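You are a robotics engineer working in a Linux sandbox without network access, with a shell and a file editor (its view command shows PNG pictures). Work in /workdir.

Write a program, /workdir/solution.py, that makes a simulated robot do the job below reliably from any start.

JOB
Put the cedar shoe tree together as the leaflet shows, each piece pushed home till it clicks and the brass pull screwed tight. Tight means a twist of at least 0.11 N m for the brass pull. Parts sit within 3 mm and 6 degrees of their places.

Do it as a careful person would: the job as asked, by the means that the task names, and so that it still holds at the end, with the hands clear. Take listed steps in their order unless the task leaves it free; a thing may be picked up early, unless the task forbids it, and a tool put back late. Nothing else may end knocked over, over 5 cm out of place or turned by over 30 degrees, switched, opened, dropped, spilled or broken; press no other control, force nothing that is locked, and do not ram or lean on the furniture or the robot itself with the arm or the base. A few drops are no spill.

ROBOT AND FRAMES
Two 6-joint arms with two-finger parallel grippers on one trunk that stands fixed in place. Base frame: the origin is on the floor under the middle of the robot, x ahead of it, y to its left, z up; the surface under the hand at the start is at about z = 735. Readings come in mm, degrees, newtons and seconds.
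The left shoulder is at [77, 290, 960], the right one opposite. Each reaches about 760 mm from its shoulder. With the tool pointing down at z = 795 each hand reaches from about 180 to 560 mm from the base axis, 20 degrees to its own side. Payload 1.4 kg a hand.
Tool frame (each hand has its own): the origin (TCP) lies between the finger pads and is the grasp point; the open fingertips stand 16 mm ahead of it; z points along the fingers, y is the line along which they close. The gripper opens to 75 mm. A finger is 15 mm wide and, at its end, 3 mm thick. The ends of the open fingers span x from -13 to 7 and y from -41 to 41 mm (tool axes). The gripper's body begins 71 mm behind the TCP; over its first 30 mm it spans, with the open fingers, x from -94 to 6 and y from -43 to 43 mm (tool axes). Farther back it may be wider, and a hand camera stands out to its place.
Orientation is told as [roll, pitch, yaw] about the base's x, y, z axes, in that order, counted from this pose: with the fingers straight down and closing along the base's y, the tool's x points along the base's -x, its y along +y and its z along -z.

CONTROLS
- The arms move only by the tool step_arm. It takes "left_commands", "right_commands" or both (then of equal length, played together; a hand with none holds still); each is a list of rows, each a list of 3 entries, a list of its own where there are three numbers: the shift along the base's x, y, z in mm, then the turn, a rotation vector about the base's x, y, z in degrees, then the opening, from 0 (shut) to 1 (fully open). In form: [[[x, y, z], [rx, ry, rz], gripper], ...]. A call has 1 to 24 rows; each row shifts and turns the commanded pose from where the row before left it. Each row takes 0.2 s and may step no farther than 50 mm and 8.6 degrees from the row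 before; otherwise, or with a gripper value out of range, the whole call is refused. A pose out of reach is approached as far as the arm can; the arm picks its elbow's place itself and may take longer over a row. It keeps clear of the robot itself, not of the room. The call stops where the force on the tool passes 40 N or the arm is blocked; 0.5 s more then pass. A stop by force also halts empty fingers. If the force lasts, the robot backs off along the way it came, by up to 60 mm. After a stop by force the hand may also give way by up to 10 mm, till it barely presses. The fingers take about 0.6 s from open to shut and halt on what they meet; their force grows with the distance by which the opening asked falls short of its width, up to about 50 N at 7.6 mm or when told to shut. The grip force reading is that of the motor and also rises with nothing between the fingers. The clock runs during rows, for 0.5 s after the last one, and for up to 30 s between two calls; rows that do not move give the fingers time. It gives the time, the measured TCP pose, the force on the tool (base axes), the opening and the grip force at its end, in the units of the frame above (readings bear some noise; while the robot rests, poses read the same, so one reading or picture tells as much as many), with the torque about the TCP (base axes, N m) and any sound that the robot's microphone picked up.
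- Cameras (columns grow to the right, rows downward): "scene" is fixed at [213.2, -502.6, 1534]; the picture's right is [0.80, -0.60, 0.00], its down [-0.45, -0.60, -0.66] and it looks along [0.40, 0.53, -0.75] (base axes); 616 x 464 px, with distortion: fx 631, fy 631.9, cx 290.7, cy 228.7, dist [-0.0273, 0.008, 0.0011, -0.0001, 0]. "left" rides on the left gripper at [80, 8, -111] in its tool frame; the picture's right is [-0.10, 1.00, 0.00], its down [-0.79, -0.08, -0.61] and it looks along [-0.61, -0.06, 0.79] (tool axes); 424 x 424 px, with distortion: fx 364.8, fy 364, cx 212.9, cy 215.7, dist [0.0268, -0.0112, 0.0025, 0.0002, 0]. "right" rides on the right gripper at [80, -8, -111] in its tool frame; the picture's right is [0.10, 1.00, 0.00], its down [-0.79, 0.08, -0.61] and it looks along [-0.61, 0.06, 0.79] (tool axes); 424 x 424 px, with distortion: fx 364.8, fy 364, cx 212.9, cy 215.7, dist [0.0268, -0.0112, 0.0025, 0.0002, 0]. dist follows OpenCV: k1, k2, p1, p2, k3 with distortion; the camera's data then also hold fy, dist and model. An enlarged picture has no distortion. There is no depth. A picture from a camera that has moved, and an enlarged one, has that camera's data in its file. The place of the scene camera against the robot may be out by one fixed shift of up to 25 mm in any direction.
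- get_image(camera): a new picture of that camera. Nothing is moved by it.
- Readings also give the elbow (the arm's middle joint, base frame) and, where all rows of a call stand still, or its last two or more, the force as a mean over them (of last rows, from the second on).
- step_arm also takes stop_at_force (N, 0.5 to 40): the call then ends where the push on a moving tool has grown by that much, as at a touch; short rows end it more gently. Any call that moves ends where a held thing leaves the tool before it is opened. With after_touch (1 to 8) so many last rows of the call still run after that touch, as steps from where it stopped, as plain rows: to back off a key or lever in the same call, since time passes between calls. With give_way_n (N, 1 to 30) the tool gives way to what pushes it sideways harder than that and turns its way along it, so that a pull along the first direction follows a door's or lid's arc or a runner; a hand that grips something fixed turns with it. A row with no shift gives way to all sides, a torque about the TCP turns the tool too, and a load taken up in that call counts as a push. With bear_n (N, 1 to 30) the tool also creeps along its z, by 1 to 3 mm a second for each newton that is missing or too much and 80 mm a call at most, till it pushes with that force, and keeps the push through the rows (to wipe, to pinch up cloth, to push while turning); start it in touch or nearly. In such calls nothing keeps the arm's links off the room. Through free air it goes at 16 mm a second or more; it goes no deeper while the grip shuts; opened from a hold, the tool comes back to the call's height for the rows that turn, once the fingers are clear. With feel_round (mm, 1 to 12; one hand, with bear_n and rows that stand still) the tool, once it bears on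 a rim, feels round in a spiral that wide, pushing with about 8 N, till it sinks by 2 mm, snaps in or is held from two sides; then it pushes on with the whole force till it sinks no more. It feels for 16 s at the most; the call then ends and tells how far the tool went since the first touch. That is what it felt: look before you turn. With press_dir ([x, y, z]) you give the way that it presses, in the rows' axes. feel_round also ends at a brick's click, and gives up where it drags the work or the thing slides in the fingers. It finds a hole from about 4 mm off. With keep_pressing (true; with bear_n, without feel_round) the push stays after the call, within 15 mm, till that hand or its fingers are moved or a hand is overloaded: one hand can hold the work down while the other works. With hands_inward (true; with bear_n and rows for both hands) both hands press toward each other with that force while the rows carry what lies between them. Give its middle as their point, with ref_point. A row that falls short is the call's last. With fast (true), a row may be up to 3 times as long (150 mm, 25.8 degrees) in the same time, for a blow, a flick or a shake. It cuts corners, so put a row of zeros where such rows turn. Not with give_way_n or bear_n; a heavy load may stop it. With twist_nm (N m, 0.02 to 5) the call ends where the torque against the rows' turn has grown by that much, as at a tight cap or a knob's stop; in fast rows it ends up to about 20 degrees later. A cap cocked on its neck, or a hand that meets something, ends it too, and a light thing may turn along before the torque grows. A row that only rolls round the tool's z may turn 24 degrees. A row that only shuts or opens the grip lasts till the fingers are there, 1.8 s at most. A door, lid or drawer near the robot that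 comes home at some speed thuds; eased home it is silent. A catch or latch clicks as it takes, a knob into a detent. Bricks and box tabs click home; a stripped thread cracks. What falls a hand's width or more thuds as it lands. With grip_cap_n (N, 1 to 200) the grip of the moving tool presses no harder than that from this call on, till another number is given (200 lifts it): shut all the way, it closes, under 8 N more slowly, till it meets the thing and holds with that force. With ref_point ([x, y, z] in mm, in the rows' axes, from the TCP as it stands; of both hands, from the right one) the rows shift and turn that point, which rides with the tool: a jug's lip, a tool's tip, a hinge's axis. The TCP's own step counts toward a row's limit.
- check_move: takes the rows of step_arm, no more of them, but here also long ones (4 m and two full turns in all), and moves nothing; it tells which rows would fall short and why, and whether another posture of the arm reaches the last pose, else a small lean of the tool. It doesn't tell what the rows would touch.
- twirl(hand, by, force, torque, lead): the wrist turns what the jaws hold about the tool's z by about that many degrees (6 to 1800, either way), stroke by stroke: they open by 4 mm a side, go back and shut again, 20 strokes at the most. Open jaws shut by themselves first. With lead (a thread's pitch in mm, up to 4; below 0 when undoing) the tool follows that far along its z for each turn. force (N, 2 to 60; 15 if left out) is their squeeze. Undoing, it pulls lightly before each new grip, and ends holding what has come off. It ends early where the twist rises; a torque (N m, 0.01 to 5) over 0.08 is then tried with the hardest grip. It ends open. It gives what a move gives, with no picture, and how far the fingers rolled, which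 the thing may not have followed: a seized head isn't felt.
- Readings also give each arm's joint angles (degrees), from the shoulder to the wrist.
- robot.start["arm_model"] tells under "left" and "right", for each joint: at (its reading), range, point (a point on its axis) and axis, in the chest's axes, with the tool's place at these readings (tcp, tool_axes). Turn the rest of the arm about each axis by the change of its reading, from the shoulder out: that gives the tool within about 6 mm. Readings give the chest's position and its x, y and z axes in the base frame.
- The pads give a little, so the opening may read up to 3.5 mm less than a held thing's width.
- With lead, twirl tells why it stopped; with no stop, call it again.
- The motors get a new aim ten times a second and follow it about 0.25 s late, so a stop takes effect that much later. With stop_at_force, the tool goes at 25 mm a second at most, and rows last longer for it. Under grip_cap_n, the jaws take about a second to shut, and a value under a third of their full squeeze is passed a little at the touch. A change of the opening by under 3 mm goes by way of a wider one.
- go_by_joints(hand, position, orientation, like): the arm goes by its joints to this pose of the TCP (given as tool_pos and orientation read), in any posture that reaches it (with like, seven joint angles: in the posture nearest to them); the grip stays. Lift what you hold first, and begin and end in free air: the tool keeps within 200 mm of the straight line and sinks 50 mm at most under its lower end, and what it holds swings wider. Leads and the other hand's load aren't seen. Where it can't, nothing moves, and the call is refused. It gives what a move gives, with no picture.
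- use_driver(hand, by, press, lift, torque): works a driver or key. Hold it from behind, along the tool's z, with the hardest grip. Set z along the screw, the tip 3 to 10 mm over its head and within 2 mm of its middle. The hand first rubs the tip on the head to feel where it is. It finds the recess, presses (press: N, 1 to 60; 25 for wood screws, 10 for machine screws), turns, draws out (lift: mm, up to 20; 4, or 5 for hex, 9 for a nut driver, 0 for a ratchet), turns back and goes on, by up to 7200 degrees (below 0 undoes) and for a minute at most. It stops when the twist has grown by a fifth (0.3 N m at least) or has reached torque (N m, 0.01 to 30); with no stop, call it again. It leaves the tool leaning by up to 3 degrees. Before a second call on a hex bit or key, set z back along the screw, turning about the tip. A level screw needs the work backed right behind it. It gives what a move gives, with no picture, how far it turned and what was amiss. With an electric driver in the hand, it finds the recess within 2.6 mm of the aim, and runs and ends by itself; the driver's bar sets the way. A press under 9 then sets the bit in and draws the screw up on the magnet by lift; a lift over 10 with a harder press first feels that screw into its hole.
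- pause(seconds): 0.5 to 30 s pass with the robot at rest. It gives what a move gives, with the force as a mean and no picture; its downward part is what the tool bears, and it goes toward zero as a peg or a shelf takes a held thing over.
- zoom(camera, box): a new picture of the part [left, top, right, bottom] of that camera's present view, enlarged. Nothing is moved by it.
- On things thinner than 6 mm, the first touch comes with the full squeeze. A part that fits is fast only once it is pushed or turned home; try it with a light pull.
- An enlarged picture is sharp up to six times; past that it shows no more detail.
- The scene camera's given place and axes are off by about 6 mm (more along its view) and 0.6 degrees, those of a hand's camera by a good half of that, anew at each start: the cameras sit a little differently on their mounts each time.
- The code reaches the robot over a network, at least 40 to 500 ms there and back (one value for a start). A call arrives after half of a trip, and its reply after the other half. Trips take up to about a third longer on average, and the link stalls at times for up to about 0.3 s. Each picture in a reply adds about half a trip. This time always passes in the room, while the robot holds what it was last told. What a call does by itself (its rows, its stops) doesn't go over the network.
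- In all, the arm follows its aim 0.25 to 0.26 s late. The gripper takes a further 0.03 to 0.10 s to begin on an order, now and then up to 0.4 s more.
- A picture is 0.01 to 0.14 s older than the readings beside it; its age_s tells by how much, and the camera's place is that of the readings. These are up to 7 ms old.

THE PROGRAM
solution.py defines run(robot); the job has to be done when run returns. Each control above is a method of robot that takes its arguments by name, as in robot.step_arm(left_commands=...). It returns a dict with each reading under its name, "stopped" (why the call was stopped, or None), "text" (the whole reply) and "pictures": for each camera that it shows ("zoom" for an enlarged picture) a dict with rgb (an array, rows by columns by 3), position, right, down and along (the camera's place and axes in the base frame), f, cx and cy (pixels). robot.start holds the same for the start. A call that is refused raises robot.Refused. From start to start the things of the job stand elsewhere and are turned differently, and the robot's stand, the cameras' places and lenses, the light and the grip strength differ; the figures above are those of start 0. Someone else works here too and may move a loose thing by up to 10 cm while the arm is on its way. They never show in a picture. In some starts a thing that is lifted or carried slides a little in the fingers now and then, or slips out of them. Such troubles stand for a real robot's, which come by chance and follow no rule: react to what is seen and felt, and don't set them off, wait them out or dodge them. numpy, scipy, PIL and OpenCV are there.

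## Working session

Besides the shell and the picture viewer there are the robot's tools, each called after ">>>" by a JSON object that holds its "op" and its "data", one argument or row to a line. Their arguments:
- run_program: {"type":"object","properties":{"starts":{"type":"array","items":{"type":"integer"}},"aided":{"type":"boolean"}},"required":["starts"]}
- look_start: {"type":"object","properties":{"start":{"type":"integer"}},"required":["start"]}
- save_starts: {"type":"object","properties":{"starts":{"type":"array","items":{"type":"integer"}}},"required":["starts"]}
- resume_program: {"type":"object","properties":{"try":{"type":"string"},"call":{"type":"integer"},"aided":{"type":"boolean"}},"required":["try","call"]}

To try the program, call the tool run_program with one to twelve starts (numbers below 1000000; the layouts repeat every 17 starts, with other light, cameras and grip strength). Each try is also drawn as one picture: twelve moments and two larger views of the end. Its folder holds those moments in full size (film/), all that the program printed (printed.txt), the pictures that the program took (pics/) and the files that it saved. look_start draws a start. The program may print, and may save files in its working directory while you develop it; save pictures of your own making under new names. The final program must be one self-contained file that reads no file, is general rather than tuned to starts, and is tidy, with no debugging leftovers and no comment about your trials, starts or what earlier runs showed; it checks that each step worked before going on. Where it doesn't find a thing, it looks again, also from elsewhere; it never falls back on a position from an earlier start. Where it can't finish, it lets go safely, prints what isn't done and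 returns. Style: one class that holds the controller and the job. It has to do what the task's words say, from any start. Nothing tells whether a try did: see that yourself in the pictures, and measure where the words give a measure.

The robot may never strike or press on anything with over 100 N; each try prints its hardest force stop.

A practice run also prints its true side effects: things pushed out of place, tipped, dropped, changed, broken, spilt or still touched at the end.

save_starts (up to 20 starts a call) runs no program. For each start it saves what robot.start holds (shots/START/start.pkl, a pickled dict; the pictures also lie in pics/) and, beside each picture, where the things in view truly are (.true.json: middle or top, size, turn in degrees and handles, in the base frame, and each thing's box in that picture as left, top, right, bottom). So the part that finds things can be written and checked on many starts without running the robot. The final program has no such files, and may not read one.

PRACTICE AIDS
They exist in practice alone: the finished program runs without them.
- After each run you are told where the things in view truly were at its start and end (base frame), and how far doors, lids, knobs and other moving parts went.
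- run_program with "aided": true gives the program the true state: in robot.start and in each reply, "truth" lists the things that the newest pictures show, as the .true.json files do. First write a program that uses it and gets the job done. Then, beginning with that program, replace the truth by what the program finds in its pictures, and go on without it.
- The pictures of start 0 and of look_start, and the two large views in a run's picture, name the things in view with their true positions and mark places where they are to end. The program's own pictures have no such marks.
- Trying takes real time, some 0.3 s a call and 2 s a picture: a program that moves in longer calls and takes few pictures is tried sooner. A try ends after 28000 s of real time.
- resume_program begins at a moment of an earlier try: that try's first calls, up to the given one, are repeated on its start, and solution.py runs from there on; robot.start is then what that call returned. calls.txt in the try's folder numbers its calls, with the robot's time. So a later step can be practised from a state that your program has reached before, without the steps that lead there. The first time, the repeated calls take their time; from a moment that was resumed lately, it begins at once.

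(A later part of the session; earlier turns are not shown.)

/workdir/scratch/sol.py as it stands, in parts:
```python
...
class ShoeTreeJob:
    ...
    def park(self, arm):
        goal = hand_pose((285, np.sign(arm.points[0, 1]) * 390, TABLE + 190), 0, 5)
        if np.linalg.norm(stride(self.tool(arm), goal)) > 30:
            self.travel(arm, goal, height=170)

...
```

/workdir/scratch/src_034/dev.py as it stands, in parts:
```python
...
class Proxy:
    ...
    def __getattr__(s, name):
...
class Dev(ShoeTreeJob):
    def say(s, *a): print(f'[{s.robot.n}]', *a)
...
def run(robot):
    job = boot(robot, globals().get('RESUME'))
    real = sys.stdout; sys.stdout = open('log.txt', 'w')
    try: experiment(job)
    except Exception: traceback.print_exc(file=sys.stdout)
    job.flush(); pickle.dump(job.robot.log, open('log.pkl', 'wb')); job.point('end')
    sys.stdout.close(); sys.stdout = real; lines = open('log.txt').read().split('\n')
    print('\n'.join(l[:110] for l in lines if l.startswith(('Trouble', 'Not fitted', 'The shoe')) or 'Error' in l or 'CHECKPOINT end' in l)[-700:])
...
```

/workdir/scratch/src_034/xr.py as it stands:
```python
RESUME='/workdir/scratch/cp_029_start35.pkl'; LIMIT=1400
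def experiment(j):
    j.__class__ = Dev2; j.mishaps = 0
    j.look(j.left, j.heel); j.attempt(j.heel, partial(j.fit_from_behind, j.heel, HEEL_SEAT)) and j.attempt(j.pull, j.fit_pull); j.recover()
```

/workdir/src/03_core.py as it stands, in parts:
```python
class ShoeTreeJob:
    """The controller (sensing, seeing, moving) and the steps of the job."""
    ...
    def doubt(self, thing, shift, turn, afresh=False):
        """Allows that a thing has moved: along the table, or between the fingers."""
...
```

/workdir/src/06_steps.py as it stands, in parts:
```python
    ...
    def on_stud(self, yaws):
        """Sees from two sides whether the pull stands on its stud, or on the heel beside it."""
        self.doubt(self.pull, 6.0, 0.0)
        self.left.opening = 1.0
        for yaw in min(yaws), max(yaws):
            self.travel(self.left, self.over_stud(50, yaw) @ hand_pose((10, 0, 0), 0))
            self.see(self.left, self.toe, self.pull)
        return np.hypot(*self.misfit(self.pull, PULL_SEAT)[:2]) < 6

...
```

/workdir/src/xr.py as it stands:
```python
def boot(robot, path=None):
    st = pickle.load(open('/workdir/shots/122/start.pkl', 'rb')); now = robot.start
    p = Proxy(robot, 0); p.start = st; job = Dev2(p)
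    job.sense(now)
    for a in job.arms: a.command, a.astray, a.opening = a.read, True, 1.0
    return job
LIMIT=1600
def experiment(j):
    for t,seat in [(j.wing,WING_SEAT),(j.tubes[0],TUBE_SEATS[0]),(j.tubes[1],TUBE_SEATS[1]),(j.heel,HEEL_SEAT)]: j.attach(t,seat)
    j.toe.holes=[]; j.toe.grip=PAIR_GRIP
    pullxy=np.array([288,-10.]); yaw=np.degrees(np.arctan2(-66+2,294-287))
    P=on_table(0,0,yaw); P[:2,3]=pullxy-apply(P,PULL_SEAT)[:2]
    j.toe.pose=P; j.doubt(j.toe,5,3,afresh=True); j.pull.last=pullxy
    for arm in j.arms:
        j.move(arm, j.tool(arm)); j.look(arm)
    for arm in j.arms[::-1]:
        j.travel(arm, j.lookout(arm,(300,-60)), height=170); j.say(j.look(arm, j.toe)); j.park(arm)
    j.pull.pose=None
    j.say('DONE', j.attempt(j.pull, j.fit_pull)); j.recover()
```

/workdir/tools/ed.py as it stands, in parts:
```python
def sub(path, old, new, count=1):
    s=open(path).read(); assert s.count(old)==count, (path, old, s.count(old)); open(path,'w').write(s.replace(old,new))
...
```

```bash
cd /workdir; grep -v 'swing' runs/056_start122/log.txt | cut -c1-200 | head -110
```

```text
[1] move left to [287.  387.6 942.8] miss [-0.1 -0.  -0.   0.   0.  -0.1]
[2] track left fingers: True q=[0.75, 0.75] shown=0.64 n=105 [-0.2 -1.5 -0.1  0.   0.  -0. ] 
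[3] move right to [ 287.  -389.2  941.5] miss [0. 0. 0. 0. 0. 0.]
[4] track right fingers: False q=[0.5, 0.5] shown=0.61 n=101  
[5] move right to [ 250.4 -109.6  963.7] miss [ 0.5 -1.1 -0.7  0.  -0.2 -0.2]
[6] track right fingers: True q=[0.71, 0.71] shown=0.79 n=131 [ 4.1 -0.8 -6.3  0.1 -0.  -0.1] 
[6] track right toe block: True q=[0.96] shown=0.77 n=297 [-5.3 -7.5  2.4 -0.1  1.6 -3.7] vs truth [5.6 1.8 0. ] 
[6] True
[7] move right to [ 283.6 -390.   940.9] miss [ 0.5 -0.3 -1.2  0.   0.2  0.3]
[8] move left to [221.2  58.2 982.2] miss [ 0.3 -0.9 -0.8 -0.   0.2  0.1]
[9] track left toe block: True q=[0.93] shown=0.96 n=258 [  2.  -12.6   9.   -3.5  -2.3   2.1] vs truth [5.9 3.6 0. ] 
[9] True
[10] move left to [283.6 390.  940.9] miss [-0.5  0.   0.4 -0.1 -0.  -0.4]
[10] CHECKPOINT brass_pull t 491.0
[11] move right to [231.1 -82.3 969.5] miss [ 0.3  0.7  0.2  0.  -0.1  0.2]
[12] track right toe block: True q=[0.91, 0.91] shown=0.62 n=262 [-2.6  1.2  1.4  0.5  0.3 -0.2] vs truth [4.5 2.9 0. ] 
[12] detect right brass pull: True (array([292.7, -19. , 783.8]), 0) 
  [13] step_arm: left hand out of reach, approached as far as the arm can: row 14 (row 14: the arm would meet the other arm; short by 12.0 mm and 4.0 degrees) 
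[13] move left to [283.6 -18.6 851. ] miss [ -0.1 125.8  28.1  -1.5  -0.2  37.3]
  [15] step_arm: left hand out of reach, approached as far as the arm can: row 1 (row 1: the arm would meet the other arm; short by 8.0 mm and 2.0 degrees) 
[15] move left to [283.6 -18.6 851. ] miss [  0.  125.8  28.2  -1.5  -0.2  37.3]
Trouble with the brass pull: the left hand fell 129 mm short of its goal.
[16] RECOVER
[17] move right to [ 283.6 -390.   940.9] miss [ 0.2 -1.2  1.2  0.2 -0.  -0.1]
[18] move left to [283.6 390.  940.9] miss [ 0.9 -0.8 -1.3  0.5 -0.2 -0.2]
[19] move left to [283.6 -18.6 851. ] miss [ 1.5 -0.2 -0.3 -0.6 -0.  -0.3]
[20] track left toe block: True q=[0.99] shown=0.78 n=337 [ 0.9 -5.4 -4.1  0.2  0.2 -0.1] vs truth [3.2 4.5 0. ] 
[20] track left brass pull: True q=[1.0] shown=0.49 n=33 [-0.4 -0.9 -0.4 -0.  -0.  -0. ] 
[22] move left to [294.5  -0.5 851. ] miss [ 1.   0.  -0.2  0.9  0.5 -0.2]
[23] track left toe block: True q=[0.99] shown=0.42 n=267 [-0.9  2.1 -2.   0.3  0.3  0. ] vs truth [2.6 4.9 0. ] 
[23] track left brass pull: True q=[1.0] shown=0.66 n=43 [ 0.2  0.3  0.5 -0.   0.  -0. ] 
[23] PICK left brass pull
[24] move left to [271.   -4.9 908.9] miss [ 0.  -1.4 -0.1 -0.  -0.3 -0. ]
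[25] track left toe block: True q=[0.98] shown=0.83 n=314 [-1.  -1.9  0.6 -0.1  0.1 -0.1] vs truth [2.2 5.5 0. ] 
[25] track left brass pull: True q=[1.0] shown=0.62 n=39 [ 0.1  0.1 -0.1 -0.   0.  -0. ] 
[26] move left to [292.6 -16.7 858.8] miss [ 1.   1.5  1.2  0.1 -0.1  0.1]
[27] track left toe block: True q=[0.96] shown=0.80 n=358 [-0.2  1.1 -0.8  0.  -0.   0.3] vs truth [2.2 6.  0. ] 
[27] track left brass pull: True q=[1.0] shown=0.58 n=39 [-0.1  0.  -0.1 -0.   0.   0. ] 
[28] move left to [292.1 -16.  853.8] miss [-1.2 -0.3 -1.  -0.  -0.2 -0.1]
[29] move left to [292.1 -16.  813.8] miss [ 1.  -1.1  0.5  0.2 -0.   0. ]
[30] move left to [292.1 -16.  813.8] miss [-1.   1.9 -1.9  0.2  0.2  0.2]
[31] move left to [292.1 -16.  813.8] miss [-0.5 -0.6 -0.2  0.  -0.1 -0.2]
[32] gap left 0 -> 23.6 force 32.6
[33] track left brass pull held: True q=[1.0] shown=0.33 n=23 [-0.8  0.1 -0.6  0.   0.1 -0. ] 
[33] track left toe block: True q=[0.98] shown=0.72 n=341 [ 1.  -2.4 -0.4  0.  -0.1 -0.2] vs truth [1.8 6.6 0. ] 
[34] move left to [289.1  -4.3 852.9] miss [ 0.7  1.6 -1.5  0.6  0.5 -0. ]
[35] track left brass pull held: True q=[1.0] shown=0.68 n=47 [-0.1  0.   0.2  0.  -0.2 -0. ] 
[35] track left toe block: True q=[0.99] shown=0.46 n=286 [ 0.3  1.8  1.   0.2 -0.1  0.2] vs truth [1.6 6.9 0. ] 
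[36] move right to [ 303.2 -261.7  842.1] miss [-2.9  1.1 -1.3 -0.   0.6  0.2]
[37] track right toe block: True q=[0.83, 0.83] shown=0.98 n=238 [ 5.9 -1.5 -6.1 -1.5 -0.5 -0.3] vs truth [2.1 5.4 0. ] 
[37] track right brass pull held: None q=[0.88] shown=0.78 n=36  
[38] move right to [ 301.6 -215.9  822. ] miss [-2.1 -0.1 -1.   0.2  0.1 -0.1]
[39] track right toe block: True q=[0.84, 0.81] shown=0.95 n=250 [-0.8  0.7  0.3  0.1  0.1  0.1] vs truth [1.8 5.2 0. ] 
[39] track right brass pull held: True q=[0.89] shown=0.77 n=40 [-1.1  0.2  1.4 -0.   0.   0. ] 
[40] move right to [ 301.1 -213.2  818.1] miss [ 1.7  0.1 -0.1  0.   0.1 -0.5]
[41] move right to [ 299.6 -185.5  782.6] miss [-1.5  0.7  0.6 -0.1 -0.  -0.1]
[42] move right to [ 299.6 -185.5  782.6] miss [ 1.6 -0.3  0.9  0.1 -0.2 -0.2]
[43] move right to [ 299.6 -185.5  782.6] miss [-1.7 -0.1 -0.5 -0.   0.4  0.2]
[45] move left to [289.4  -5.3 840.9] miss [-1.   0.9 -1.2  0.4  0.3  0.3]
[46] move left to [289.4  -5.3 840.9] miss [-0.3  0.7  0.7  0.1  0.2 -0. ]
[47] track left brass pull held: True q=[1.0] shown=0.62 n=43 [-0.  -0.  -0.1 -0.   0.  -0. ] 
[47] track left toe block: True q=[0.99] shown=0.44 n=277 [ 0.  -0.2  0.2 -0.  -0.  -0.1] vs truth [1.7 5.1 0. ] 
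[48] move left to [289.5  -5.2 831.9] miss [ 1.2 -0.   1.4  0.1 -0.1 -0. ]
[49] move left to [289.5  -5.2 831.9] miss [-0.6 -0.4  0.5 -0.1  0.1 -0.1]
[50] track left brass pull held: True q=[1.0] shown=0.61 n=42 [ 0.  0. -0.  0.  0. -0.] 
[50] track left toe block: True q=[0.98] shown=0.42 n=267 [ 0.6 -1.4 -0.9 -0.1  0.  -0.1] vs truth [1.6 5.1 0. ] 
[51] move left to [289.4  -5.3 829.5] miss [ 0.3  1.3 -0.3  0.1  0.   0. ]
[52] move left to [289.4  -5.3 829.5] miss [ 0.2 -0.7  0.1  0.  -0.  -0.1]
[53] move left to [289.4  -5.3 818. ] miss [-0.4 -0.2  2.6  0.  -0.1  0. ]
[54] track left brass pull held: True q=[1.0] shown=0.62 n=43 [ 0.1 -0.  -0.1  0.  -0.   0. ] 
[54] track left toe block: True q=[0.86, 0.98] shown=0.41 n=262 [ 0.1 -0.7 -0.5 -0.   0.   0. ] vs truth [1.1 4.8 0. ] 
[56] gap left 35 -> 35.3 force 0.1
[59] track left toe block: True q=[0.82, 0.82] shown=0.41 n=255 [-1.1  0.8 -1.5 -0.   0.1  0.2] vs truth [1.  5.1 0. ] 
[59] track left brass pull: True q=[0.99] shown=0.90 n=63 [-0.2 -0.   3.1 -0.  -0.   0. ] 
[59] pull height 5.7
[60] move left to [286.6  -7.5 810. ] miss [ 0.5 -1.3 -0.2 -0.3 -0.2  0.1]
[61] gap left 0 -> 23.9 force 15.8
[63] gap left 35 -> 35.0 force 0.2
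[66] track left toe block: True q=[0.88, 0.88] shown=0.40 n=253 [-0.9  1.  -1.1  0.   0.1 -0. ] vs truth [0.9 4.1 0. ] 
[66] track left brass pull: True q=[0.99] shown=0.90 n=63 [ 0.4  0.1  2.7 -0.  -0.  -0. ] 
[66] pull height 5.7
[67] move left to [286.8  -7.4 810. ] miss [ 0.4 -0.   1.1 -0.1 -0.2 -0.1]
[68] gap left 0 -> 23.9 force 16.5
[70] gap left 35 -> 35.0 force 0.1
[73] track left toe block: True q=[0.87, 0.87] shown=0.40 n=253 [-0.  -0.3 -0.2  0.1  0.1 -0.1] vs truth [0.7 4.1 0. ] 
[73] track left brass pull: True q=[0.98] shown=0.92 n=65 [ 0.  -0.   2.3 -0.   0.  -0. ] 
[73] pull height 5.3
[74] move left to [286.7  -7.4 810. ] miss [ 0.7  0.2 -0.8  0.2  0.3  0.1]
[75] gap left 0 -> 23.9 force 16.3
[77] gap left 35 -> 35.0 force 0.0
[80] track left toe block: True q=[0.86, 0.86] shown=0.41 n=255 [-0.3  0.5 -0.1  0.   0.  -0.1] vs truth [0.6 4.2 0. ] 
[80] track left brass pull: True q=[1.0] shown=0.94 n=66 [ 0.  -0.3  2.3 -0.  -0.  -0. ] 
[80] pull height 4.8
[81] move left to [286.8  -7.2 810. ] miss [ 0.8 -0.2  0.6 -0.1  0.   0.1]
[82] gap left 0 -> 23.9 force 17.1
[84] gap left 35 -> 35.0 force 0.1
[87] track left toe block: True q=[0.86, 0.86] shown=0.40 n=254 [-0.5 -0.  -0.3  0.   0.1 -0.1] vs truth [0.5 4.3 0. ] 
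[87] track left brass pull: True q=[0.98] shown=0.94 n=66 [-0.1 -0.3  2.  -0.  -0.   0.1] 
[87] pull height 4.5
[88] move left to [286.8  -7.  810. ] miss [-1.8 -0.3 -1.5  0.1  0.  -0.1]
[89] gap left 0 -> 23.9 force 16.1
[91] gap left 35 -> 35.0 force 0.0
[94] track left toe block: True q=[0.87, 0.87] shown=0.40 n=253 [-0.1  0.  -0.1  0.   0.  -0.1] vs truth [0.1 3.4 0. ] 
[94] track left brass pull: True q=[0.98] shown=0.93 n=65 [-0.1 -0.4  1.6 -0.  -0.   0.1] 
[94] pull height 3.9
[95] move left to [287.   -6.9 810. ] miss [ 1.2  0.3  0.6 -0.1 -0.1  0.1]
[96] gap left 0 -> 23.9 force 16.4
[99] gap left 35 -> 35.0 force 0.1
[102] track left toe block: True q=[0.87, 0.87] shown=0.40 n=254 [-0.3 -0.2 -0.3  0.   0.  -0.1] vs truth [0.8 3.5 0. ] 
[102] track left brass pull: True q=[0.99] shown=0.93 n=65 [-0.1 -0.3  1.1 -0.  -0.  -0.1] 
```

```bash
cd /workdir; python - <<'EOF'
import sys; sys.path.insert(0,'tools')
from ed import *
sub(S,'''        self.doubt(self.pull, 6.0, 0.0)
        self.left.opening = 1.0
''','''        self.doubt(self.pull, 6.0, 0.0)
        self.park(self.right)
        self.left.opening = 1.0
''')
EOF
cat > scratch/xdrop.py <<'EOF'
LIMIT = 1300
class DropProxy(Proxy):
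    drop = None
    def step_arm(s, **kw):
        real = Proxy.__getattr__(s, 'step_arm')
        if not s.drop or s.drop[0] + '_commands' not in kw: return real(**kw)
        name, share, gap = s.drop; s.drop = None; key = name + '_commands'; rows = kw[key]
        k = int(np.clip(share * len(rows), 1, min(len(rows) - 2, 21)))
        first = rows[:k] + [[r[0], r[1], min(1.0, (gap + 9) / 75)] for r in rows[k:k + 2]]
        real(**{key: first})
        out = real(**{key: [[[0, 0, 0], [0, 0, 0], 0.0]]}); out['stopped'] = 'the held thing left the tool'
        print(f'[{s.n}] DROPPED at row {k} of {len(rows)}', out[name + '_tool_pos'], out[name + '_finger_gap'])
        return out
class Dev3(Dev2):
    def carry(s, thing, pose):
        if thing.name in s.plan:
            s.plan[thing.name][0] -= 1
            if s.plan[thing.name][0] < 0:
                s.robot.drop = thing.holder.name, s.plan.pop(thing.name)[1], thing.holder.gap; s.say('WILL DROP', thing.name)
        return super().carry(thing, pose)
    def screw_pull(s, *a): raise ValueError('dev end: pull started')
    def recover(s):
        s.say('RECOVER'); s.mishaps = getattr(s, 'mishaps', 0) + 1
        if (s.robot.last['t'] > LIMIT or s.mishaps > 9): raise ValueError('dev limit')
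        return ShoeTreeJob.recover(s)
def boot(robot, path=None): return Dev3(DropProxy(robot))
def experiment(j):
    rng = np.random.default_rng(int(abs(sum(j.robot.start['left_joint angles'])) * 100) + SALT)
    j.plan = {['first tube', 'second tube'][rng.integers(2)]: [int(rng.random() < .3), rng.uniform(.15, .9)],
              'heel block': [0, rng.uniform(.15, .9)], 'brass pull': [0, rng.uniform(.15, .9)]}
    if rng.random() < .35: j.plan['side wing'] = [0, rng.uniform(.15, .9)]
    print(j.plan); j.run()
SALT = 0
EOF
cp scratch/xdrop.py src/xr.py; tools/build.sh src/dev.py src/xf.py src/xr.py
```

```text
(no output)
```

>>> {"op": "run_program", "data": {
  "starts": [0,1,2,3,4,5,6,7,9,10,11,12],
  "aided": true
}}

```text
start 0: the program ran to its end; ended at 649 s after 360 calls; force stops 0; side effects: wt toe is still touched; wt knob is still touched; picture: runs/057_start0/film.png
truly, at the start (base frame, mm): cedar toe block middle [549.0, -99.0, 761.0], turned -168.0 degrees; cedar side wing middle [471.0, -115.0, 759.0], turned -71.0 degrees; brass tube middle [393.0, 44.0, 753.0], turned 148.0 degrees; brass tube middle [427.0, 23.0, 753.0], turned 148.0 degrees; cedar heel block middle [561.0, 118.0, 760.0], turned -3.0 degrees; brass pull middle [377.0, -89.0, 749.0], turned -12.0 degrees; tube rest middle [410.0, 33.0, 744.0], turned -122.0 degrees; pivot pin middle [430.0, 278.0, 759.0], turned 180.0 degrees; last pin middle [430.0, 330.0, 773.0], turned 180.0 degrees; pin block middle [430.0, 330.0, 749.0], turned -90.0 degrees; knurled nut middle [505.0, 325.0, 744.0], turned 180.0 degrees; tie bar middle [567.0, 325.0, 740.0], turned -88.0 degrees
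truly, at the end (base frame, mm): cedar toe block middle [304.0, -143.0, 761.0], turned -133.0 degrees; cedar side wing middle [262.0, -137.0, 759.0], turned -149.0 degrees; brass tube middle [291.0, -49.0, 771.0], turned 2.0 degrees; brass tube middle [291.0, -49.0, 749.0], turned 2.0 degrees; cedar heel block middle [285.0, 16.0, 760.0], turned -174.0 degrees; brass pull middle [286.0, 9.0, 805.0], turned 12.0 degrees; tube rest middle [411.0, 19.0, 744.0], turned -124.0 degrees; pivot pin middle [430.0, 278.0, 759.0], turned 180.0 degrees; last pin middle [430.0, 330.0, 773.0], turned 180.0 degrees; pin block middle [430.0, 330.0, 749.0], turned -90.0 degrees; knurled nut middle [505.0, 325.0, 744.0], turned 180.0 degrees; pivot pin middle [430.0, 382.0, 759.0], turned 180.0 degrees; tie bar middle [567.0, 325.0, 740.0], turned -88.0 degrees; height ring middle [505.0, 385.0, 741.0], turned 180.0 degrees
Trouble with the side wing: the side wing has slipped out of the fingers.
Trouble with the first tube: the first tube has slipped out of the fingers.
Trouble with the first tube: the left hand fell 24 mm short of its goal.
Trouble with the heel block: the heel block has slipped out of the fingers.
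Trouble with the brass pull: the brass pull does not lie as it did.
Trouble with the brass pull: the brass pull has slipped out of the fingers.
    def screw_pull(s, *a): raise ValueError('dev end: pull started')
ValueError: dev end: pull started
[360] CHECKPOINT end t 649.3

start 1: the program ran to its end; ended at 751 s after 400 calls; force stops 0; side effects: none; picture: runs/057_start1/film.png
truly, at the start (base frame, mm): cedar toe block middle [549.0, -149.0, 761.0], turned -168.0 degrees; cedar side wing middle [458.0, -49.0, 759.0], turned -23.0 degrees; brass tube middle [347.0, -9.0, 753.0], turned 175.0 degrees; brass tube middle [387.0, -12.0, 753.0], turned 175.0 degrees; cedar heel block middle [467.0, 130.0, 760.0], turned -11.0 degrees; brass pull middle [566.0, -312.0, 749.0], turned -77.0 degrees; pivot pin middle [430.0, 228.0, 759.0], turned 180.0 degrees; tube rest middle [367.0, -11.0, 744.0], turned -95.0 degrees; last pin middle [430.0, 280.0, 773.0], turned 180.0 degrees; pin block middle [430.0, 280.0, 749.0], turned -90.0 degrees; pivot pin middle [430.0, 332.0, 759.0], turned 180.0 degrees; height ring middle [505.0, 335.0, 741.0], turned 180.0 degrees; tie bar middle [567.0, 275.0, 740.0], turned -88.0 degrees
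truly, at the end (base frame, mm): cedar toe block middle [329.0, 116.0, 761.0], turned 51.0 degrees; cedar side wing middle [287.0, 124.0, 759.0], turned 56.0 degrees; brass tube middle [320.0, 194.0, 782.0], turned 110.0 degrees; brass tube middle [320.0, 211.0, 749.0], turned 178.0 degrees; cedar heel block middle [467.0, 130.0, 760.0], turned -11.0 degrees; brass pull middle [566.0, -312.0, 749.0], turned -77.0 degrees; last pin middle [430.0, 280.0, 773.0], turned 180.0 degrees; pin block middle [430.0, 280.0, 749.0], turned -90.0 degrees; pivot pin middle [430.0, 228.0, 759.0], turned 180.0 degrees; height ring middle [505.0, 335.0, 741.0], turned 180.0 degrees; knurled nut middle [505.0, 275.0, 744.0], turned 180.0 degrees; tie bar middle [567.0, 275.0, 740.0], turned -88.0 degrees; tube rest middle [362.0, -11.0, 744.0], turned -95.0 degrees
lipped out of the fingers.
Trouble with the second tube: the second tube has slipped out of the fingers.
Trouble with the second tube: the second tube is not to be found.
Trouble with the second tube: the second tube is not to be found.
Trouble with the second tube: the second tube is not to be found.
Trouble with the second tube: the second tube is not to be found.
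Trouble with the second tube: the second tube is not to be found.
Trouble with the second tube: the second tube is not to be found.
Trouble with the second tube: the second tube is not to be found.
    if (s.robot.last['t'] > LIMIT or s.mishaps > 9): raise ValueError('dev limit')
ValueError: dev limit
[400] CHECKPOINT end t 751.3

start 2: the program ran to its end; ended at 595 s after 365 calls; force stops 0; side effects: wt toe is still touched; wt knob is still touched; picture: runs/057_start2/film.png
truly, at the start (base frame, mm): cedar toe block middle [549.0, -249.0, 761.0], turned -168.0 degrees; cedar side wing middle [442.0, -255.0, 759.0], turned -78.0 degrees; brass tube middle [459.0, -73.0, 753.0], turned -170.0 degrees; brass tube middle [498.0, -65.0, 753.0], turned -170.0 degrees; cedar heel block middle [518.0, 44.0, 760.0], turned 18.0 degrees; brass pull middle [443.0, -459.0, 749.0], turned -68.0 degrees; pivot pin middle [430.0, 128.0, 759.0], turned 180.0 degrees; last pin middle [430.0, 180.0, 773.0], turned 180.0 degrees; pin block middle [430.0, 180.0, 749.0], turned -90.0 degrees; pivot pin middle [430.0, 232.0, 759.0], turned 180.0 degrees; tube rest middle [479.0, -69.0, 744.0], turned -80.0 degrees; knurled nut middle [505.0, 175.0, 744.0], turned 180.0 degrees; tie bar middle [567.0, 175.0, 740.0], turned -88.0 degrees; shoe tree leaflet middle [690.0, -186.0, 868.0], turned -91.0 degrees
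truly, at the end (base frame, mm): cedar toe block middle [347.0, -144.0, 761.0], turned -53.0 degrees; cedar side wing middle [306.0, -137.0, 759.0], turned -32.0 degrees; brass tube middle [337.0, -50.0, 749.0], turned 0.0 degrees; brass tube middle [337.0, -50.0, 771.0], turned 0.0 degrees; cedar heel block middle [334.0, 15.0, 760.0], turned -12.0 degrees; brass pull middle [334.0, 8.0, 805.0], turned -55.0 degrees; pivot pin middle [430.0, 128.0, 759.0], turned 180.0 degrees; tube rest middle [476.0, -69.0, 744.0], turned -81.0 degrees; last pin middle [430.0, 180.0, 773.0], turned 180.0 degrees; pin block middle [430.0, 180.0, 749.0], turned -90.0 degrees; knurled nut middle [505.0, 175.0, 744.0], turned 180.0 degrees; height ring middle [505.0, 235.0, 741.0], turned 180.0 degrees; tie bar middle [567.0, 175.0, 740.0], turned -88.0 degrees; shoe tree leaflet middle [690.0, -186.0, 868.0], turned -91.0 degrees
Trouble with the side wing: the side wing has slipped out of the fingers.
Trouble with the first tube: the first tube has slipped out of the fingers.
Trouble with the heel block: the left hand fell 83 mm short of its goal.
Trouble with the brass pull: the brass pull has slipped out of the fingers.
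    def screw_pull(s, *a): raise ValueError('dev end: pull started')
ValueError: dev end: pull started
[365] CHECKPOINT end t 594.8

start 3: the program ran to its end; ended at 620 s after 379 calls; force stops 0; side effects: wt toe is still touched; wt knob is still touched; picture: runs/057_start3/film.png
truly, at the start (base frame, mm): cedar toe block middle [549.0, -49.0, 761.0], turned -168.0 degrees; cedar side wing middle [513.0, -188.0, 759.0], turned -40.0 degrees; brass tube middle [379.0, 108.0, 753.0], turned -154.0 degrees; brass tube middle [415.0, 125.0, 753.0], turned -154.0 degrees; cedar heel block middle [521.0, 112.0, 760.0], turned 4.0 degrees; brass pull middle [392.0, -120.0, 749.0], turned 135.0 degrees; tube rest middle [398.0, 117.0, 744.0], turned -64.0 degrees; pivot pin middle [430.0, 328.0, 759.0], turned 180.0 degrees; last pin middle [430.0, 380.0, 773.0], turned 180.0 degrees; pin block middle [430.0, 380.0, 749.0], turned -90.0 degrees; pivot pin middle [430.0, 432.0, 759.0], turned 180.0 degrees; knurled nut middle [505.0, 375.0, 744.0], turned 180.0 degrees; tie bar middle [567.0, 375.0, 740.0], turned -88.0 degrees; height ring middle [505.0, 435.0, 741.0], turned 180.0 degrees
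truly, at the end (base frame, mm): cedar toe block middle [310.0, -159.0, 761.0], turned -83.0 degrees; cedar side wing middle [269.0, -152.0, 759.0], turned -31.0 degrees; brass tube middle [300.0, -64.0, 771.0], turned 0.0 degrees; brass tube middle [300.0, -64.0, 749.0], turned 179.0 degrees; cedar heel block middle [297.0, 1.0, 760.0], turned -146.0 degrees; brass pull middle [298.0, -7.0, 805.0], turned 31.0 degrees; tube rest middle [396.0, 116.0, 744.0], turned -65.0 degrees; pivot pin middle [430.0, 328.0, 759.0], turned 180.0 degrees; shoe tree leaflet middle [711.0, -20.0, 868.0], turned -89.0 degrees; last pin middle [430.0, 380.0, 773.0], turned 180.0 degrees; pin block middle [430.0, 380.0, 749.0], turned -90.0 degrees; knurled nut middle [505.0, 375.0, 744.0], turned 180.0 degrees
Trouble with the side wing: the side wing has slipped out of the fingers.
Trouble with the first tube: the first tube has slipped out of the fingers.
Trouble with the heel block: the heel block has slipped out of the fingers.
Trouble with the brass pull: the brass pull has slipped out of the fingers.
    def screw_pull(s, *a): raise ValueError('dev end: pull started')
ValueError: dev end: pull started
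[379] CHECKPOINT end t 619.5

start 4: the program ran to its end; ended at 342 s after 197 calls; force stops 0; side effects: none; picture: runs/057_start4/film.png
truly, at the start (base frame, mm): cedar toe block middle [549.0, -99.0, 761.0], turned -168.0 degrees; cedar side wing middle [452.0, -161.0, 759.0], turned -59.0 degrees; brass tube middle [525.0, 75.0, 753.0], turned 173.0 degrees; brass tube middle [565.0, 70.0, 753.0], turned 173.0 degrees; cedar heel block middle [444.0, 153.0, 760.0], turned -12.0 degrees; brass pull middle [631.0, -109.0, 749.0], turned 40.0 degrees; pivot pin middle [430.0, 382.0, 759.0], turned 180.0 degrees; pin block middle [430.0, 330.0, 749.0], turned -90.0 degrees; pivot pin middle [430.0, 278.0, 759.0], turned 180.0 degrees; height ring middle [505.0, 385.0, 741.0], turned 180.0 degrees; knurled nut middle [505.0, 325.0, 744.0], turned 180.0 degrees; tube rest middle [545.0, 72.0, 744.0], turned -97.0 degrees; clamp arm middle [498.0, 696.0, 748.0], turned -93.0 degrees; tie bar middle [567.0, 325.0, 740.0], turned -88.0 degrees
truly, at the end (base frame, mm): cedar toe block middle [353.0, -147.0, 761.0], turned -138.0 degrees; cedar side wing middle [311.0, -142.0, 759.0], turned -67.0 degrees; brass tube middle [406.0, 72.0, 739.0], turned 174.0 degrees; brass tube middle [564.0, 70.0, 753.0], turned 173.0 degrees; cedar heel block middle [444.0, 153.0, 760.0], turned -12.0 degrees; brass pull middle [631.0, -109.0, 749.0], turned 40.0 degrees; pivot pin middle [430.0, 382.0, 759.0], turned 180.0 degrees; last pin middle [430.0, 330.0, 773.0], turned 180.0 degrees; pin block middle [430.0, 330.0, 749.0], turned -90.0 degrees; pivot pin middle [430.0, 278.0, 759.0], turned 180.0 degrees; height ring middle [505.0,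 385.0, 741.0], turned 180.0 degrees; knurled nut middle [505.0, 325.0, 744.0], turned 180.0 degrees; tie bar middle [567.0, 325.0, 740.0], turned -88.0 degrees; clamp arm middle [498.0, 696.0, 748.0], turned -93.0 degrees
Trouble with the first tube: the first tube has slipped out of the fingers.
Trouble with the first tube: the first tube could not be gripped.
Trouble with the first tube: the first tube could not be gripped.
Trouble with the first tube: the first tube could not be gripped.
Trouble with the first tube: the first tube could not be gripped.
Trouble with the first tube: the first tube could not be gripped.
Trouble with the first tube: the first tube could not be gripped.
Trouble with the first tube: the first tube could not be gripped.
Not fitted: first tube, second tube, heel block, brass pull.
[197] CHECKPOINT end t 341.6

start 5: the program ran to its end; ended at 723 s after 401 calls; force stops 0; side effects: wt toe is still touched; wt knob is still touched; picture: runs/057_start5/film.png
truly, at the start (base frame, mm): cedar toe block middle [549.0, -149.0, 761.0], turned -168.0 degrees; cedar side wing middle [474.0, -129.0, 759.0], turned -44.0 degrees; brass tube middle [373.0, -9.0, 753.0], turned -147.0 degrees; brass tube middle [407.0, 13.0, 753.0], turned -147.0 degrees; cedar heel block middle [516.0, 119.0, 760.0], turned 22.0 degrees; brass pull middle [450.0, -330.0, 749.0], turned -148.0 degrees; pivot pin middle [430.0, 228.0, 759.0], turned 180.0 degrees; tube rest middle [391.0, 3.0, 744.0], turned -57.0 degrees; last pin middle [430.0, 280.0, 773.0], turned 180.0 degrees; pin block middle [430.0, 280.0, 749.0], turned -90.0 degrees; pivot pin middle [430.0, 332.0, 759.0], turned 180.0 degrees; knurled nut middle [505.0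, 275.0, 744.0], turned 180.0 degrees; height ring middle [505.0, 335.0, 741.0], turned 180.0 degrees; tie bar middle [567.0, 275.0, 740.0], turned -88.0 degrees
truly, at the end (base frame, mm): cedar toe block middle [308.0, 122.0, 761.0], turned -103.0 degrees; cedar side wing middle [267.0, 128.0, 759.0], turned -5.0 degrees; brass tube middle [294.0, 216.0, 749.0], turned 2.0 degrees; brass tube middle [294.0, 216.0, 771.0], turned -178.0 degrees; cedar heel block middle [288.0, 281.0, 760.0], turned -164.0 degrees; brass pull middle [289.0, 274.0, 805.0], turned 78.0 degrees; tube rest middle [390.0, 5.0, 744.0], turned -60.0 degrees; last pin middle [430.0, 280.0, 773.0], turned 180.0 degrees; pin block middle [430.0, 280.0, 749.0], turned -90.0 degrees; pivot pin middle [430.0, 228.0, 759.0], turned 180.0 degrees; pivot pin middle [430.0, 332.0, 759.0], turned 180.0 degrees; knurled nut middle [505.0, 275.0, 744.0], turned 180.0 degrees; height ring middle [505.0, 335.0, 741.0], turned 180.0 degrees; tie bar middle [567.0, 275.0, 740.0], turned -88.0 degrees; clamp arm middle [498.0, 646.0, 748.0], turned -93.0 degrees
Trouble with the side wing: the side wing has slid in the fingers.
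Trouble with the first tube: the first tube has slipped out of the fingers.
Trouble with the heel block: the heel block has slipped out of the fingers.
Trouble with the heel block: the heel block does not lie as it did.
Trouble with the brass pull: the brass pull has slipped out of the fingers.
    def screw_pull(s, *a): raise ValueError('dev end: pull started')
ValueError: dev end: pull started
[401] CHECKPOINT end t 723.1

start 6: the program ran to its end; ended at 510 s after 305 calls; force stops 0; side effects: wt toe is still touched; wt knob is still touched; picture: runs/057_start6/film.png
truly, at the start (base frame, mm): cedar toe block middle [499.0, -49.0, 761.0], turned -168.0 degrees; cedar side wing middle [484.0, -184.0, 759.0], turned -12.0 degrees; brass tube middle [361.0, 142.0, 753.0], turned 142.0 degrees; brass tube middle [392.0, 117.0, 753.0], turned 142.0 degrees; cedar heel block middle [517.0, 211.0, 760.0], turned 32.0 degrees; brass pull middle [580.0, 14.0, 749.0], turned 82.0 degrees; pivot pin middle [380.0, 328.0, 759.0], turned 180.0 degrees; tube rest middle [377.0, 129.0, 744.0], turned -128.0 degrees; last pin middle [380.0, 380.0, 773.0], turned 180.0 degrees; pin block middle [380.0, 380.0, 749.0], turned -90.0 degrees; knurled nut middle [455.0, 375.0, 744.0], turned 180.0 degrees; tie bar middle [517.0, 375.0, 740.0], turned -88.0 degrees; height ring middle [455.0, 435.0, 741.0], turned 180.0 degrees
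truly, at the end (base frame, mm): cedar toe block middle [316.0, -205.0, 761.0], turned -117.0 degrees; cedar side wing middle [277.0, -192.0, 759.0], turned -34.0 degrees; brass tube middle [321.0, -110.0, 771.0], turned -9.0 degrees; brass tube middle [321.0, -110.0, 749.0], turned 170.0 degrees; cedar heel block middle [328.0, -45.0, 760.0], turned -23.0 degrees; brass pull middle [327.0, -53.0, 805.0], turned -8.0 degrees; tube rest middle [376.0, 130.0, 744.0], turned -128.0 degrees; pivot pin middle [380.0, 328.0, 759.0], turned 180.0 degrees; shoe tree leaflet middle [738.0, -13.0, 868.0], turned -91.0 degrees; last pin middle [380.0, 380.0, 773.0], turned 180.0 degrees; pin block middle [380.0, 380.0, 749.0], turned -90.0 degrees; knurled nut middle [455.0, 375.0, 744.0], turned 180.0 degrees
Trouble with the first tube: the first tube has slipped out of the fingers.
Trouble with the heel block: the heel block has slid in the fingers.
Trouble with the brass pull: the brass pull has slipped out of the fingers.
    def screw_pull(s, *a): raise ValueError('dev end: pull started')
ValueError: dev end: pull started
[305] CHECKPOINT end t 509.6

start 7: the program ran to its end; ended at 665 s after 377 calls; force stops 0; side effects: wt toe is still touched; wt knob is still touched; picture: runs/057_start7/film.png
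truly, at the start (base frame, mm): cedar toe block middle [599.0, -149.0, 761.0], turned -168.0 degrees; cedar side wing middle [504.0, -201.0, 759.0], turned -12.0 degrees; brass tube middle [398.0, -2.0, 753.0], turned 174.0 degrees; brass tube middle [437.0, -6.0, 753.0], turned 174.0 degrees; cedar heel block middle [488.0, 148.0, 760.0], turned -15.0 degrees; brass pull middle [532.0, -291.0, 749.0], turned -12.0 degrees; pivot pin middle [480.0, 228.0, 759.0], turned 180.0 degrees; tube rest middle [418.0, -4.0, 744.0], turned -96.0 degrees; last pin middle [480.0, 280.0, 773.0], turned 180.0 degrees; pin block middle [480.0, 280.0, 749.0], turned -90.0 degrees; pivot pin middle [480.0, 332.0, 759.0], turned 180.0 degrees; knurled nut middle [555.0, 275.0, 744.0], turned 180.0 degrees; height ring middle [555.0, 335.0, 741.0], turned 180.0 degrees; tie bar middle [617.0, 275.0, 740.0], turned -88.0 degrees
truly, at the end (base frame, mm): cedar toe block middle [332.0, -139.0, 761.0], turned -100.0 degrees; cedar side wing middle [290.0, -133.0, 759.0], turned -50.0 degrees; brass tube middle [317.0, -45.0, 749.0], turned -178.0 degrees; brass tube middle [317.0, -45.0, 771.0], turned 2.0 degrees; cedar heel block middle [311.0, 20.0, 760.0], turned -152.0 degrees; brass pull middle [311.0, 13.0, 805.0], turned -149.0 degrees; tube rest middle [417.0, -14.0, 744.0], turned -94.0 degrees; pivot pin middle [480.0, 228.0, 759.0], turned 180.0 degrees; last pin middle [480.0, 280.0, 773.0], turned 180.0 degrees; pin block middle [480.0, 280.0, 749.0], turned -90.0 degrees; pivot pin middle [480.0, 332.0, 759.0], turned 180.0 degrees; knurled nut middle [555.0, 275.0, 744.0], turned 180.0 degrees; tie bar middle [617.0, 275.0, 740.0], turned -88.0 degrees; height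 ring middle [555.0, 335.0, 741.0], turned 180.0 degrees
Trouble with the side wing: the side wing has slipped out of the fingers.
Trouble with the first tube: the first tube has slipped out of the fingers.
Trouble with the first tube: the left hand fell 10 mm short of its goal.
Trouble with the first tube: the left hand fell 11 mm short of its goal.
Trouble with the heel block: the heel block has slipped out of the fingers.
Trouble with the brass pull: the brass pull has slipped out of the fingers.
    def screw_pull(s, *a): raise ValueError('dev end: pull started')
ValueError: dev end: pull started
[377] CHECKPOINT end t 664.9

start 9: the program ran to its end; ended at 599 s after 349 calls; force stops 0; side effects: wt toe is still touched; wt knob is still touched; picture: runs/057_start9/film.png
truly, at the start (base frame, mm): cedar toe block middle [499.0, -99.0, 761.0], turned -168.0 degrees; cedar side wing middle [434.0, -178.0, 759.0], turned -53.0 degrees; brass tube middle [399.0, 62.0, 753.0], turned 171.0 degrees; brass tube middle [438.0, 56.0, 753.0], turned 171.0 degrees; cedar heel block middle [443.0, 183.0, 760.0], turned 26.0 degrees; brass pull middle [333.0, -120.0, 749.0], turned 51.0 degrees; pivot pin middle [380.0, 278.0, 759.0], turned 180.0 degrees; tube rest middle [419.0, 59.0, 744.0], turned -99.0 degrees; last pin middle [380.0, 330.0, 773.0], turned 180.0 degrees; pin block middle [380.0, 330.0, 749.0], turned -90.0 degrees; knurled nut middle [455.0, 325.0, 744.0], turned 180.0 degrees; tie bar middle [517.0, 325.0, 740.0], turned -88.0 degrees; height ring middle [455.0, 385.0, 741.0], turned 180.0 degrees
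truly, at the end (base frame, mm): cedar toe block middle [320.0, -19.0, 761.0], turned -77.0 degrees; cedar side wing middle [278.0, -12.0, 759.0], turned -71.0 degrees; brass tube middle [310.0, 75.0, 771.0], turned 180.0 degrees; brass tube middle [310.0, 76.0, 749.0], turned 180.0 degrees; cedar heel block middle [307.0, 141.0, 760.0], turned -172.0 degrees; brass pull middle [307.0, 133.0, 805.0], turned -68.0 degrees; tube rest middle [417.0, 60.0, 744.0], turned -98.0 degrees; pivot pin middle [380.0, 278.0, 759.0], turned 180.0 degrees; last pin middle [380.0, 330.0, 773.0], turned 180.0 degrees; pin block middle [380.0, 330.0, 749.0], turned -90.0 degrees; knurled nut middle [455.0, 325.0, 744.0], turned 180.0 degrees; tie bar middle [517.0, 325.0, 740.0], turned -88.0 degrees; height ring middle [455.0, 385.0, 741.0], turned 180.0 degrees; shoe tree leaflet middle [725.0, -84.0, 868.0], turned -72.0 degrees
Trouble with the side wing: the side wing has slipped out of the fingers.
Trouble with the first tube: the first tube has slipped out of the fingers.
Trouble with the brass pull: the brass pull has slipped out of the fingers.
    def screw_pull(s, *a): raise ValueError('dev end: pull started')
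ValueError: dev end: pull started
[349] CHECKPOINT end t 599.2

start 10: the program ran to its end; ended at 829 s after 429 calls; force stops 0; side effects: wt toe is still touched; wt knob is still touched; picture: runs/057_start10/film.png
truly, at the start (base frame, mm): cedar toe block middle [549.0, -149.0, 761.0], turned -168.0 degrees; cedar side wing middle [430.0, -150.0, 759.0], turned -50.0 degrees; brass tube middle [321.0, -60.0, 753.0], turned -173.0 degrees; brass tube middle [361.0, -55.0, 753.0], turned -173.0 degrees; cedar heel block middle [493.0, 116.0, 760.0], turned -10.0 degrees; brass pull middle [561.0, -300.0, 749.0], turned -40.0 degrees; pivot pin middle [430.0, 228.0, 759.0], turned 180.0 degrees; tube rest middle [341.0, -57.0, 744.0], turned -83.0 degrees; last pin middle [430.0, 280.0, 773.0], turned 180.0 degrees; pin block middle [430.0, 280.0, 749.0], turned -90.0 degrees; knurled nut middle [505.0, 275.0, 744.0], turned 180.0 degrees; height ring middle [505.0, 335.0, 741.0], turned 180.0 degrees; tie bar middle [567.0, 275.0, 740.0], turned -88.0 degrees
truly, at the end (base frame, mm): cedar toe block middle [338.0, 122.0, 761.0], turned -105.0 degrees; cedar side wing middle [297.0, 128.0, 759.0], turned -13.0 degrees; brass tube middle [326.0, 217.0, 771.0], turned 1.0 degrees; brass tube middle [326.0, 217.0, 749.0], turned -179.0 degrees; cedar heel block middle [322.0, 282.0, 760.0], turned -33.0 degrees; brass pull middle [322.0, 274.0, 805.0], turned -114.0 degrees; last pin middle [430.0, 280.0, 773.0], turned 180.0 degrees; pin block middle [430.0, 280.0, 749.0], turned -90.0 degrees; pivot pin middle [430.0, 228.0, 759.0], turned 180.0 degrees; pivot pin middle [430.0, 332.0, 759.0], turned 180.0 degrees; tube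 rest middle [341.0, -57.0, 744.0], turned -83.0 degrees; knurled nut middle [505.0, 275.0, 744.0], turned 180.0 degrees; height ring middle [505.0, 335.0, 741.0], turned 180.0 degrees; tie bar middle [567.0, 275.0, 740.0], turned -88.0 degrees; clamp arm middle [498.0, 646.0, 748.0], turned -93.0 degrees
Trouble with the second tube: the second tube has slipped out of the fingers.
Trouble with the heel block: the heel block has slipped out of the fingers.
Trouble with the heel block: the heel block has slid in the fingers.
Trouble with the brass pull: the brass pull has slid in the fingers.
    def screw_pull(s, *a): raise ValueError('dev end: pull started')
ValueError: dev end: pull started
[429] CHECKPOINT end t 829.3

start 11: the program ran to its end; ended at 887 s after 421 calls; force stops 0; side effects: wt toe is still touched; wt knob is still touched; picture: runs/057_start11/film.png
truly, at the start (base frame, mm): cedar toe block middle [599.0, -199.0, 761.0], turned -168.0 degrees; cedar side wing middle [493.0, -188.0, 759.0], turned -57.0 degrees; brass tube middle [473.0, -13.0, 753.0], turned 177.0 degrees; brass tube middle [513.0, -15.0, 753.0], turned 177.0 degrees; cedar heel block middle [494.0, 106.0, 760.0], turned 33.0 degrees; brass pull middle [595.0, -86.0, 749.0], turned 34.0 degrees; pivot pin middle [480.0, 178.0, 759.0], turned 180.0 degrees; last pin middle [480.0, 230.0, 773.0], turned 180.0 degrees; tube rest middle [493.0, -14.0, 744.0], turned -93.0 degrees; pin block middle [480.0, 230.0, 749.0], turned -90.0 degrees; pivot pin middle [480.0, 282.0, 759.0], turned 180.0 degrees; knurled nut middle [555.0, 225.0, 744.0], turned 180.0 degrees; height ring middle [555.0, 285.0, 741.0], turned 180.0 degrees; tie bar middle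 [617.0, 225.0, 740.0], turned -88.0 degrees
truly, at the end (base frame, mm): cedar toe block middle [326.0, -134.0, 761.0], turned -161.0 degrees; cedar side wing middle [284.0, -129.0, 759.0], turned -121.0 degrees; brass tube middle [310.0, -40.0, 749.0], turned 3.0 degrees; brass tube middle [310.0, -40.0, 771.0], turned 3.0 degrees; cedar heel block middle [303.0, 25.0, 760.0], turned 167.0 degrees; brass pull middle [304.0, 17.0, 805.0], turned -166.0 degrees; tube rest middle [514.0, -51.0, 744.0], turned -93.0 degrees; pivot pin middle [480.0, 178.0, 759.0], turned 180.0 degrees; last pin middle [480.0, 230.0, 773.0], turned 180.0 degrees; pin block middle [480.0, 230.0, 749.0], turned -90.0 degrees; pivot pin middle [480.0, 282.0, 759.0], turned 180.0 degrees; knurled nut middle [555.0, 225.0, 744.0], turned 180.0 degrees; height ring middle [555.0, 285.0, 741.0], turned 180.0 degrees; tie bar middle [617.0, 225.0, 740.0], turned -88.0 degrees
h the second tube: the second tube has slipped out of the fingers.
Trouble with the second tube: the second tube could not be gripped.
Trouble with the second tube: the second tube could not be gripped.
Trouble with the second tube: the second tube could not be gripped.
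Trouble with the second tube: the left hand fell 18 mm short of its goal.
Trouble with the second tube: the left hand fell 16 mm short of its goal.
Trouble with the heel block: the left hand fell 136 mm short of its goal.
Trouble with the brass pull: the brass pull has slipped out of the fingers.
    def screw_pull(s, *a): raise ValueError('dev end: pull started')
ValueError: dev end: pull started
[421] CHECKPOINT end t 886.4

start 12: the program ran to its end; ended at 206 s after 104 calls; force stops 0; side effects: none; picture: runs/057_start12/film.png
truly, at the start (base frame, mm): cedar toe block middle [549.0, -149.0, 761.0], turned -168.0 degrees; cedar side wing middle [492.0, -238.0, 759.0], turned -47.0 degrees; brass tube middle [498.0, 22.0, 753.0], turned -149.0 degrees; brass tube middle [532.0, 42.0, 753.0], turned -149.0 degrees; cedar heel block middle [558.0, 143.0, 760.0], turned 27.0 degrees; brass pull middle [393.0, -201.0, 749.0], turned -79.0 degrees; pivot pin middle [430.0, 228.0, 759.0], turned 180.0 degrees; last pin middle [430.0, 280.0, 773.0], turned 180.0 degrees; pin block middle [430.0, 280.0, 749.0], turned -90.0 degrees; pivot pin middle [430.0, 332.0, 759.0], turned 180.0 degrees; tube rest middle [515.0, 32.0, 744.0], turned -59.0 degrees; height ring middle [505.0, 335.0, 741.0], turned 180.0 degrees; tie bar middle [567.0, 275.0, 740.0], turned -88.0 degrees
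truly, at the end (base frame, mm): cedar toe block middle [649.0, -135.0, 761.0], turned -158.0 degrees; cedar side wing middle [492.0, -238.0, 759.0], turned -47.0 degrees; brass tube middle [498.0, 22.0, 753.0], turned -149.0 degrees; brass tube middle [532.0, 42.0, 753.0], turned -149.0 degrees; cedar heel block middle [558.0, 143.0, 760.0], turned 27.0 degrees; brass pull middle [393.0, -201.0, 749.0], turned -79.0 degrees; pivot pin middle [430.0, 332.0, 759.0], turned 180.0 degrees; last pin middle [430.0, 280.0, 773.0], turned 180.0 degrees; pin block middle [430.0, 280.0, 749.0], turned -90.0 degrees; pivot pin middle [430.0, 228.0, 759.0], turned 180.0 degrees; height ring middle [505.0, 335.0, 741.0], turned 180.0 degrees; knurled nut middle [505.0, 275.0, 744.0], turned 180.0 degrees; tie bar middle [567.0, 275.0, 740.0], turned -88.0 degrees; clamp arm middle [498.0, 646.0, 748.0], turned -93.0 degrees
Trouble with the side wing: the right hand fell 14 mm short of its goal.
Trouble with the side wing: the right hand fell 14 mm short of its goal.
Trouble with the side wing: the right hand fell 14 mm short of its goal.
Trouble with the side wing: the right hand fell 14 mm short of its goal.
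Trouble with the side wing: the right hand fell 13 mm short of its goal.
Trouble with the side wing: the right hand fell 14 mm short of its goal.
Trouble with the side wing: the right hand fell 14 mm short of its goal.
Trouble with the side wing: the right hand fell 14 mm short of its goal.
Not fitted: side wing, first tube, second tube, heel block, brass pull.
[104] CHECKPOINT end t 205.5
```

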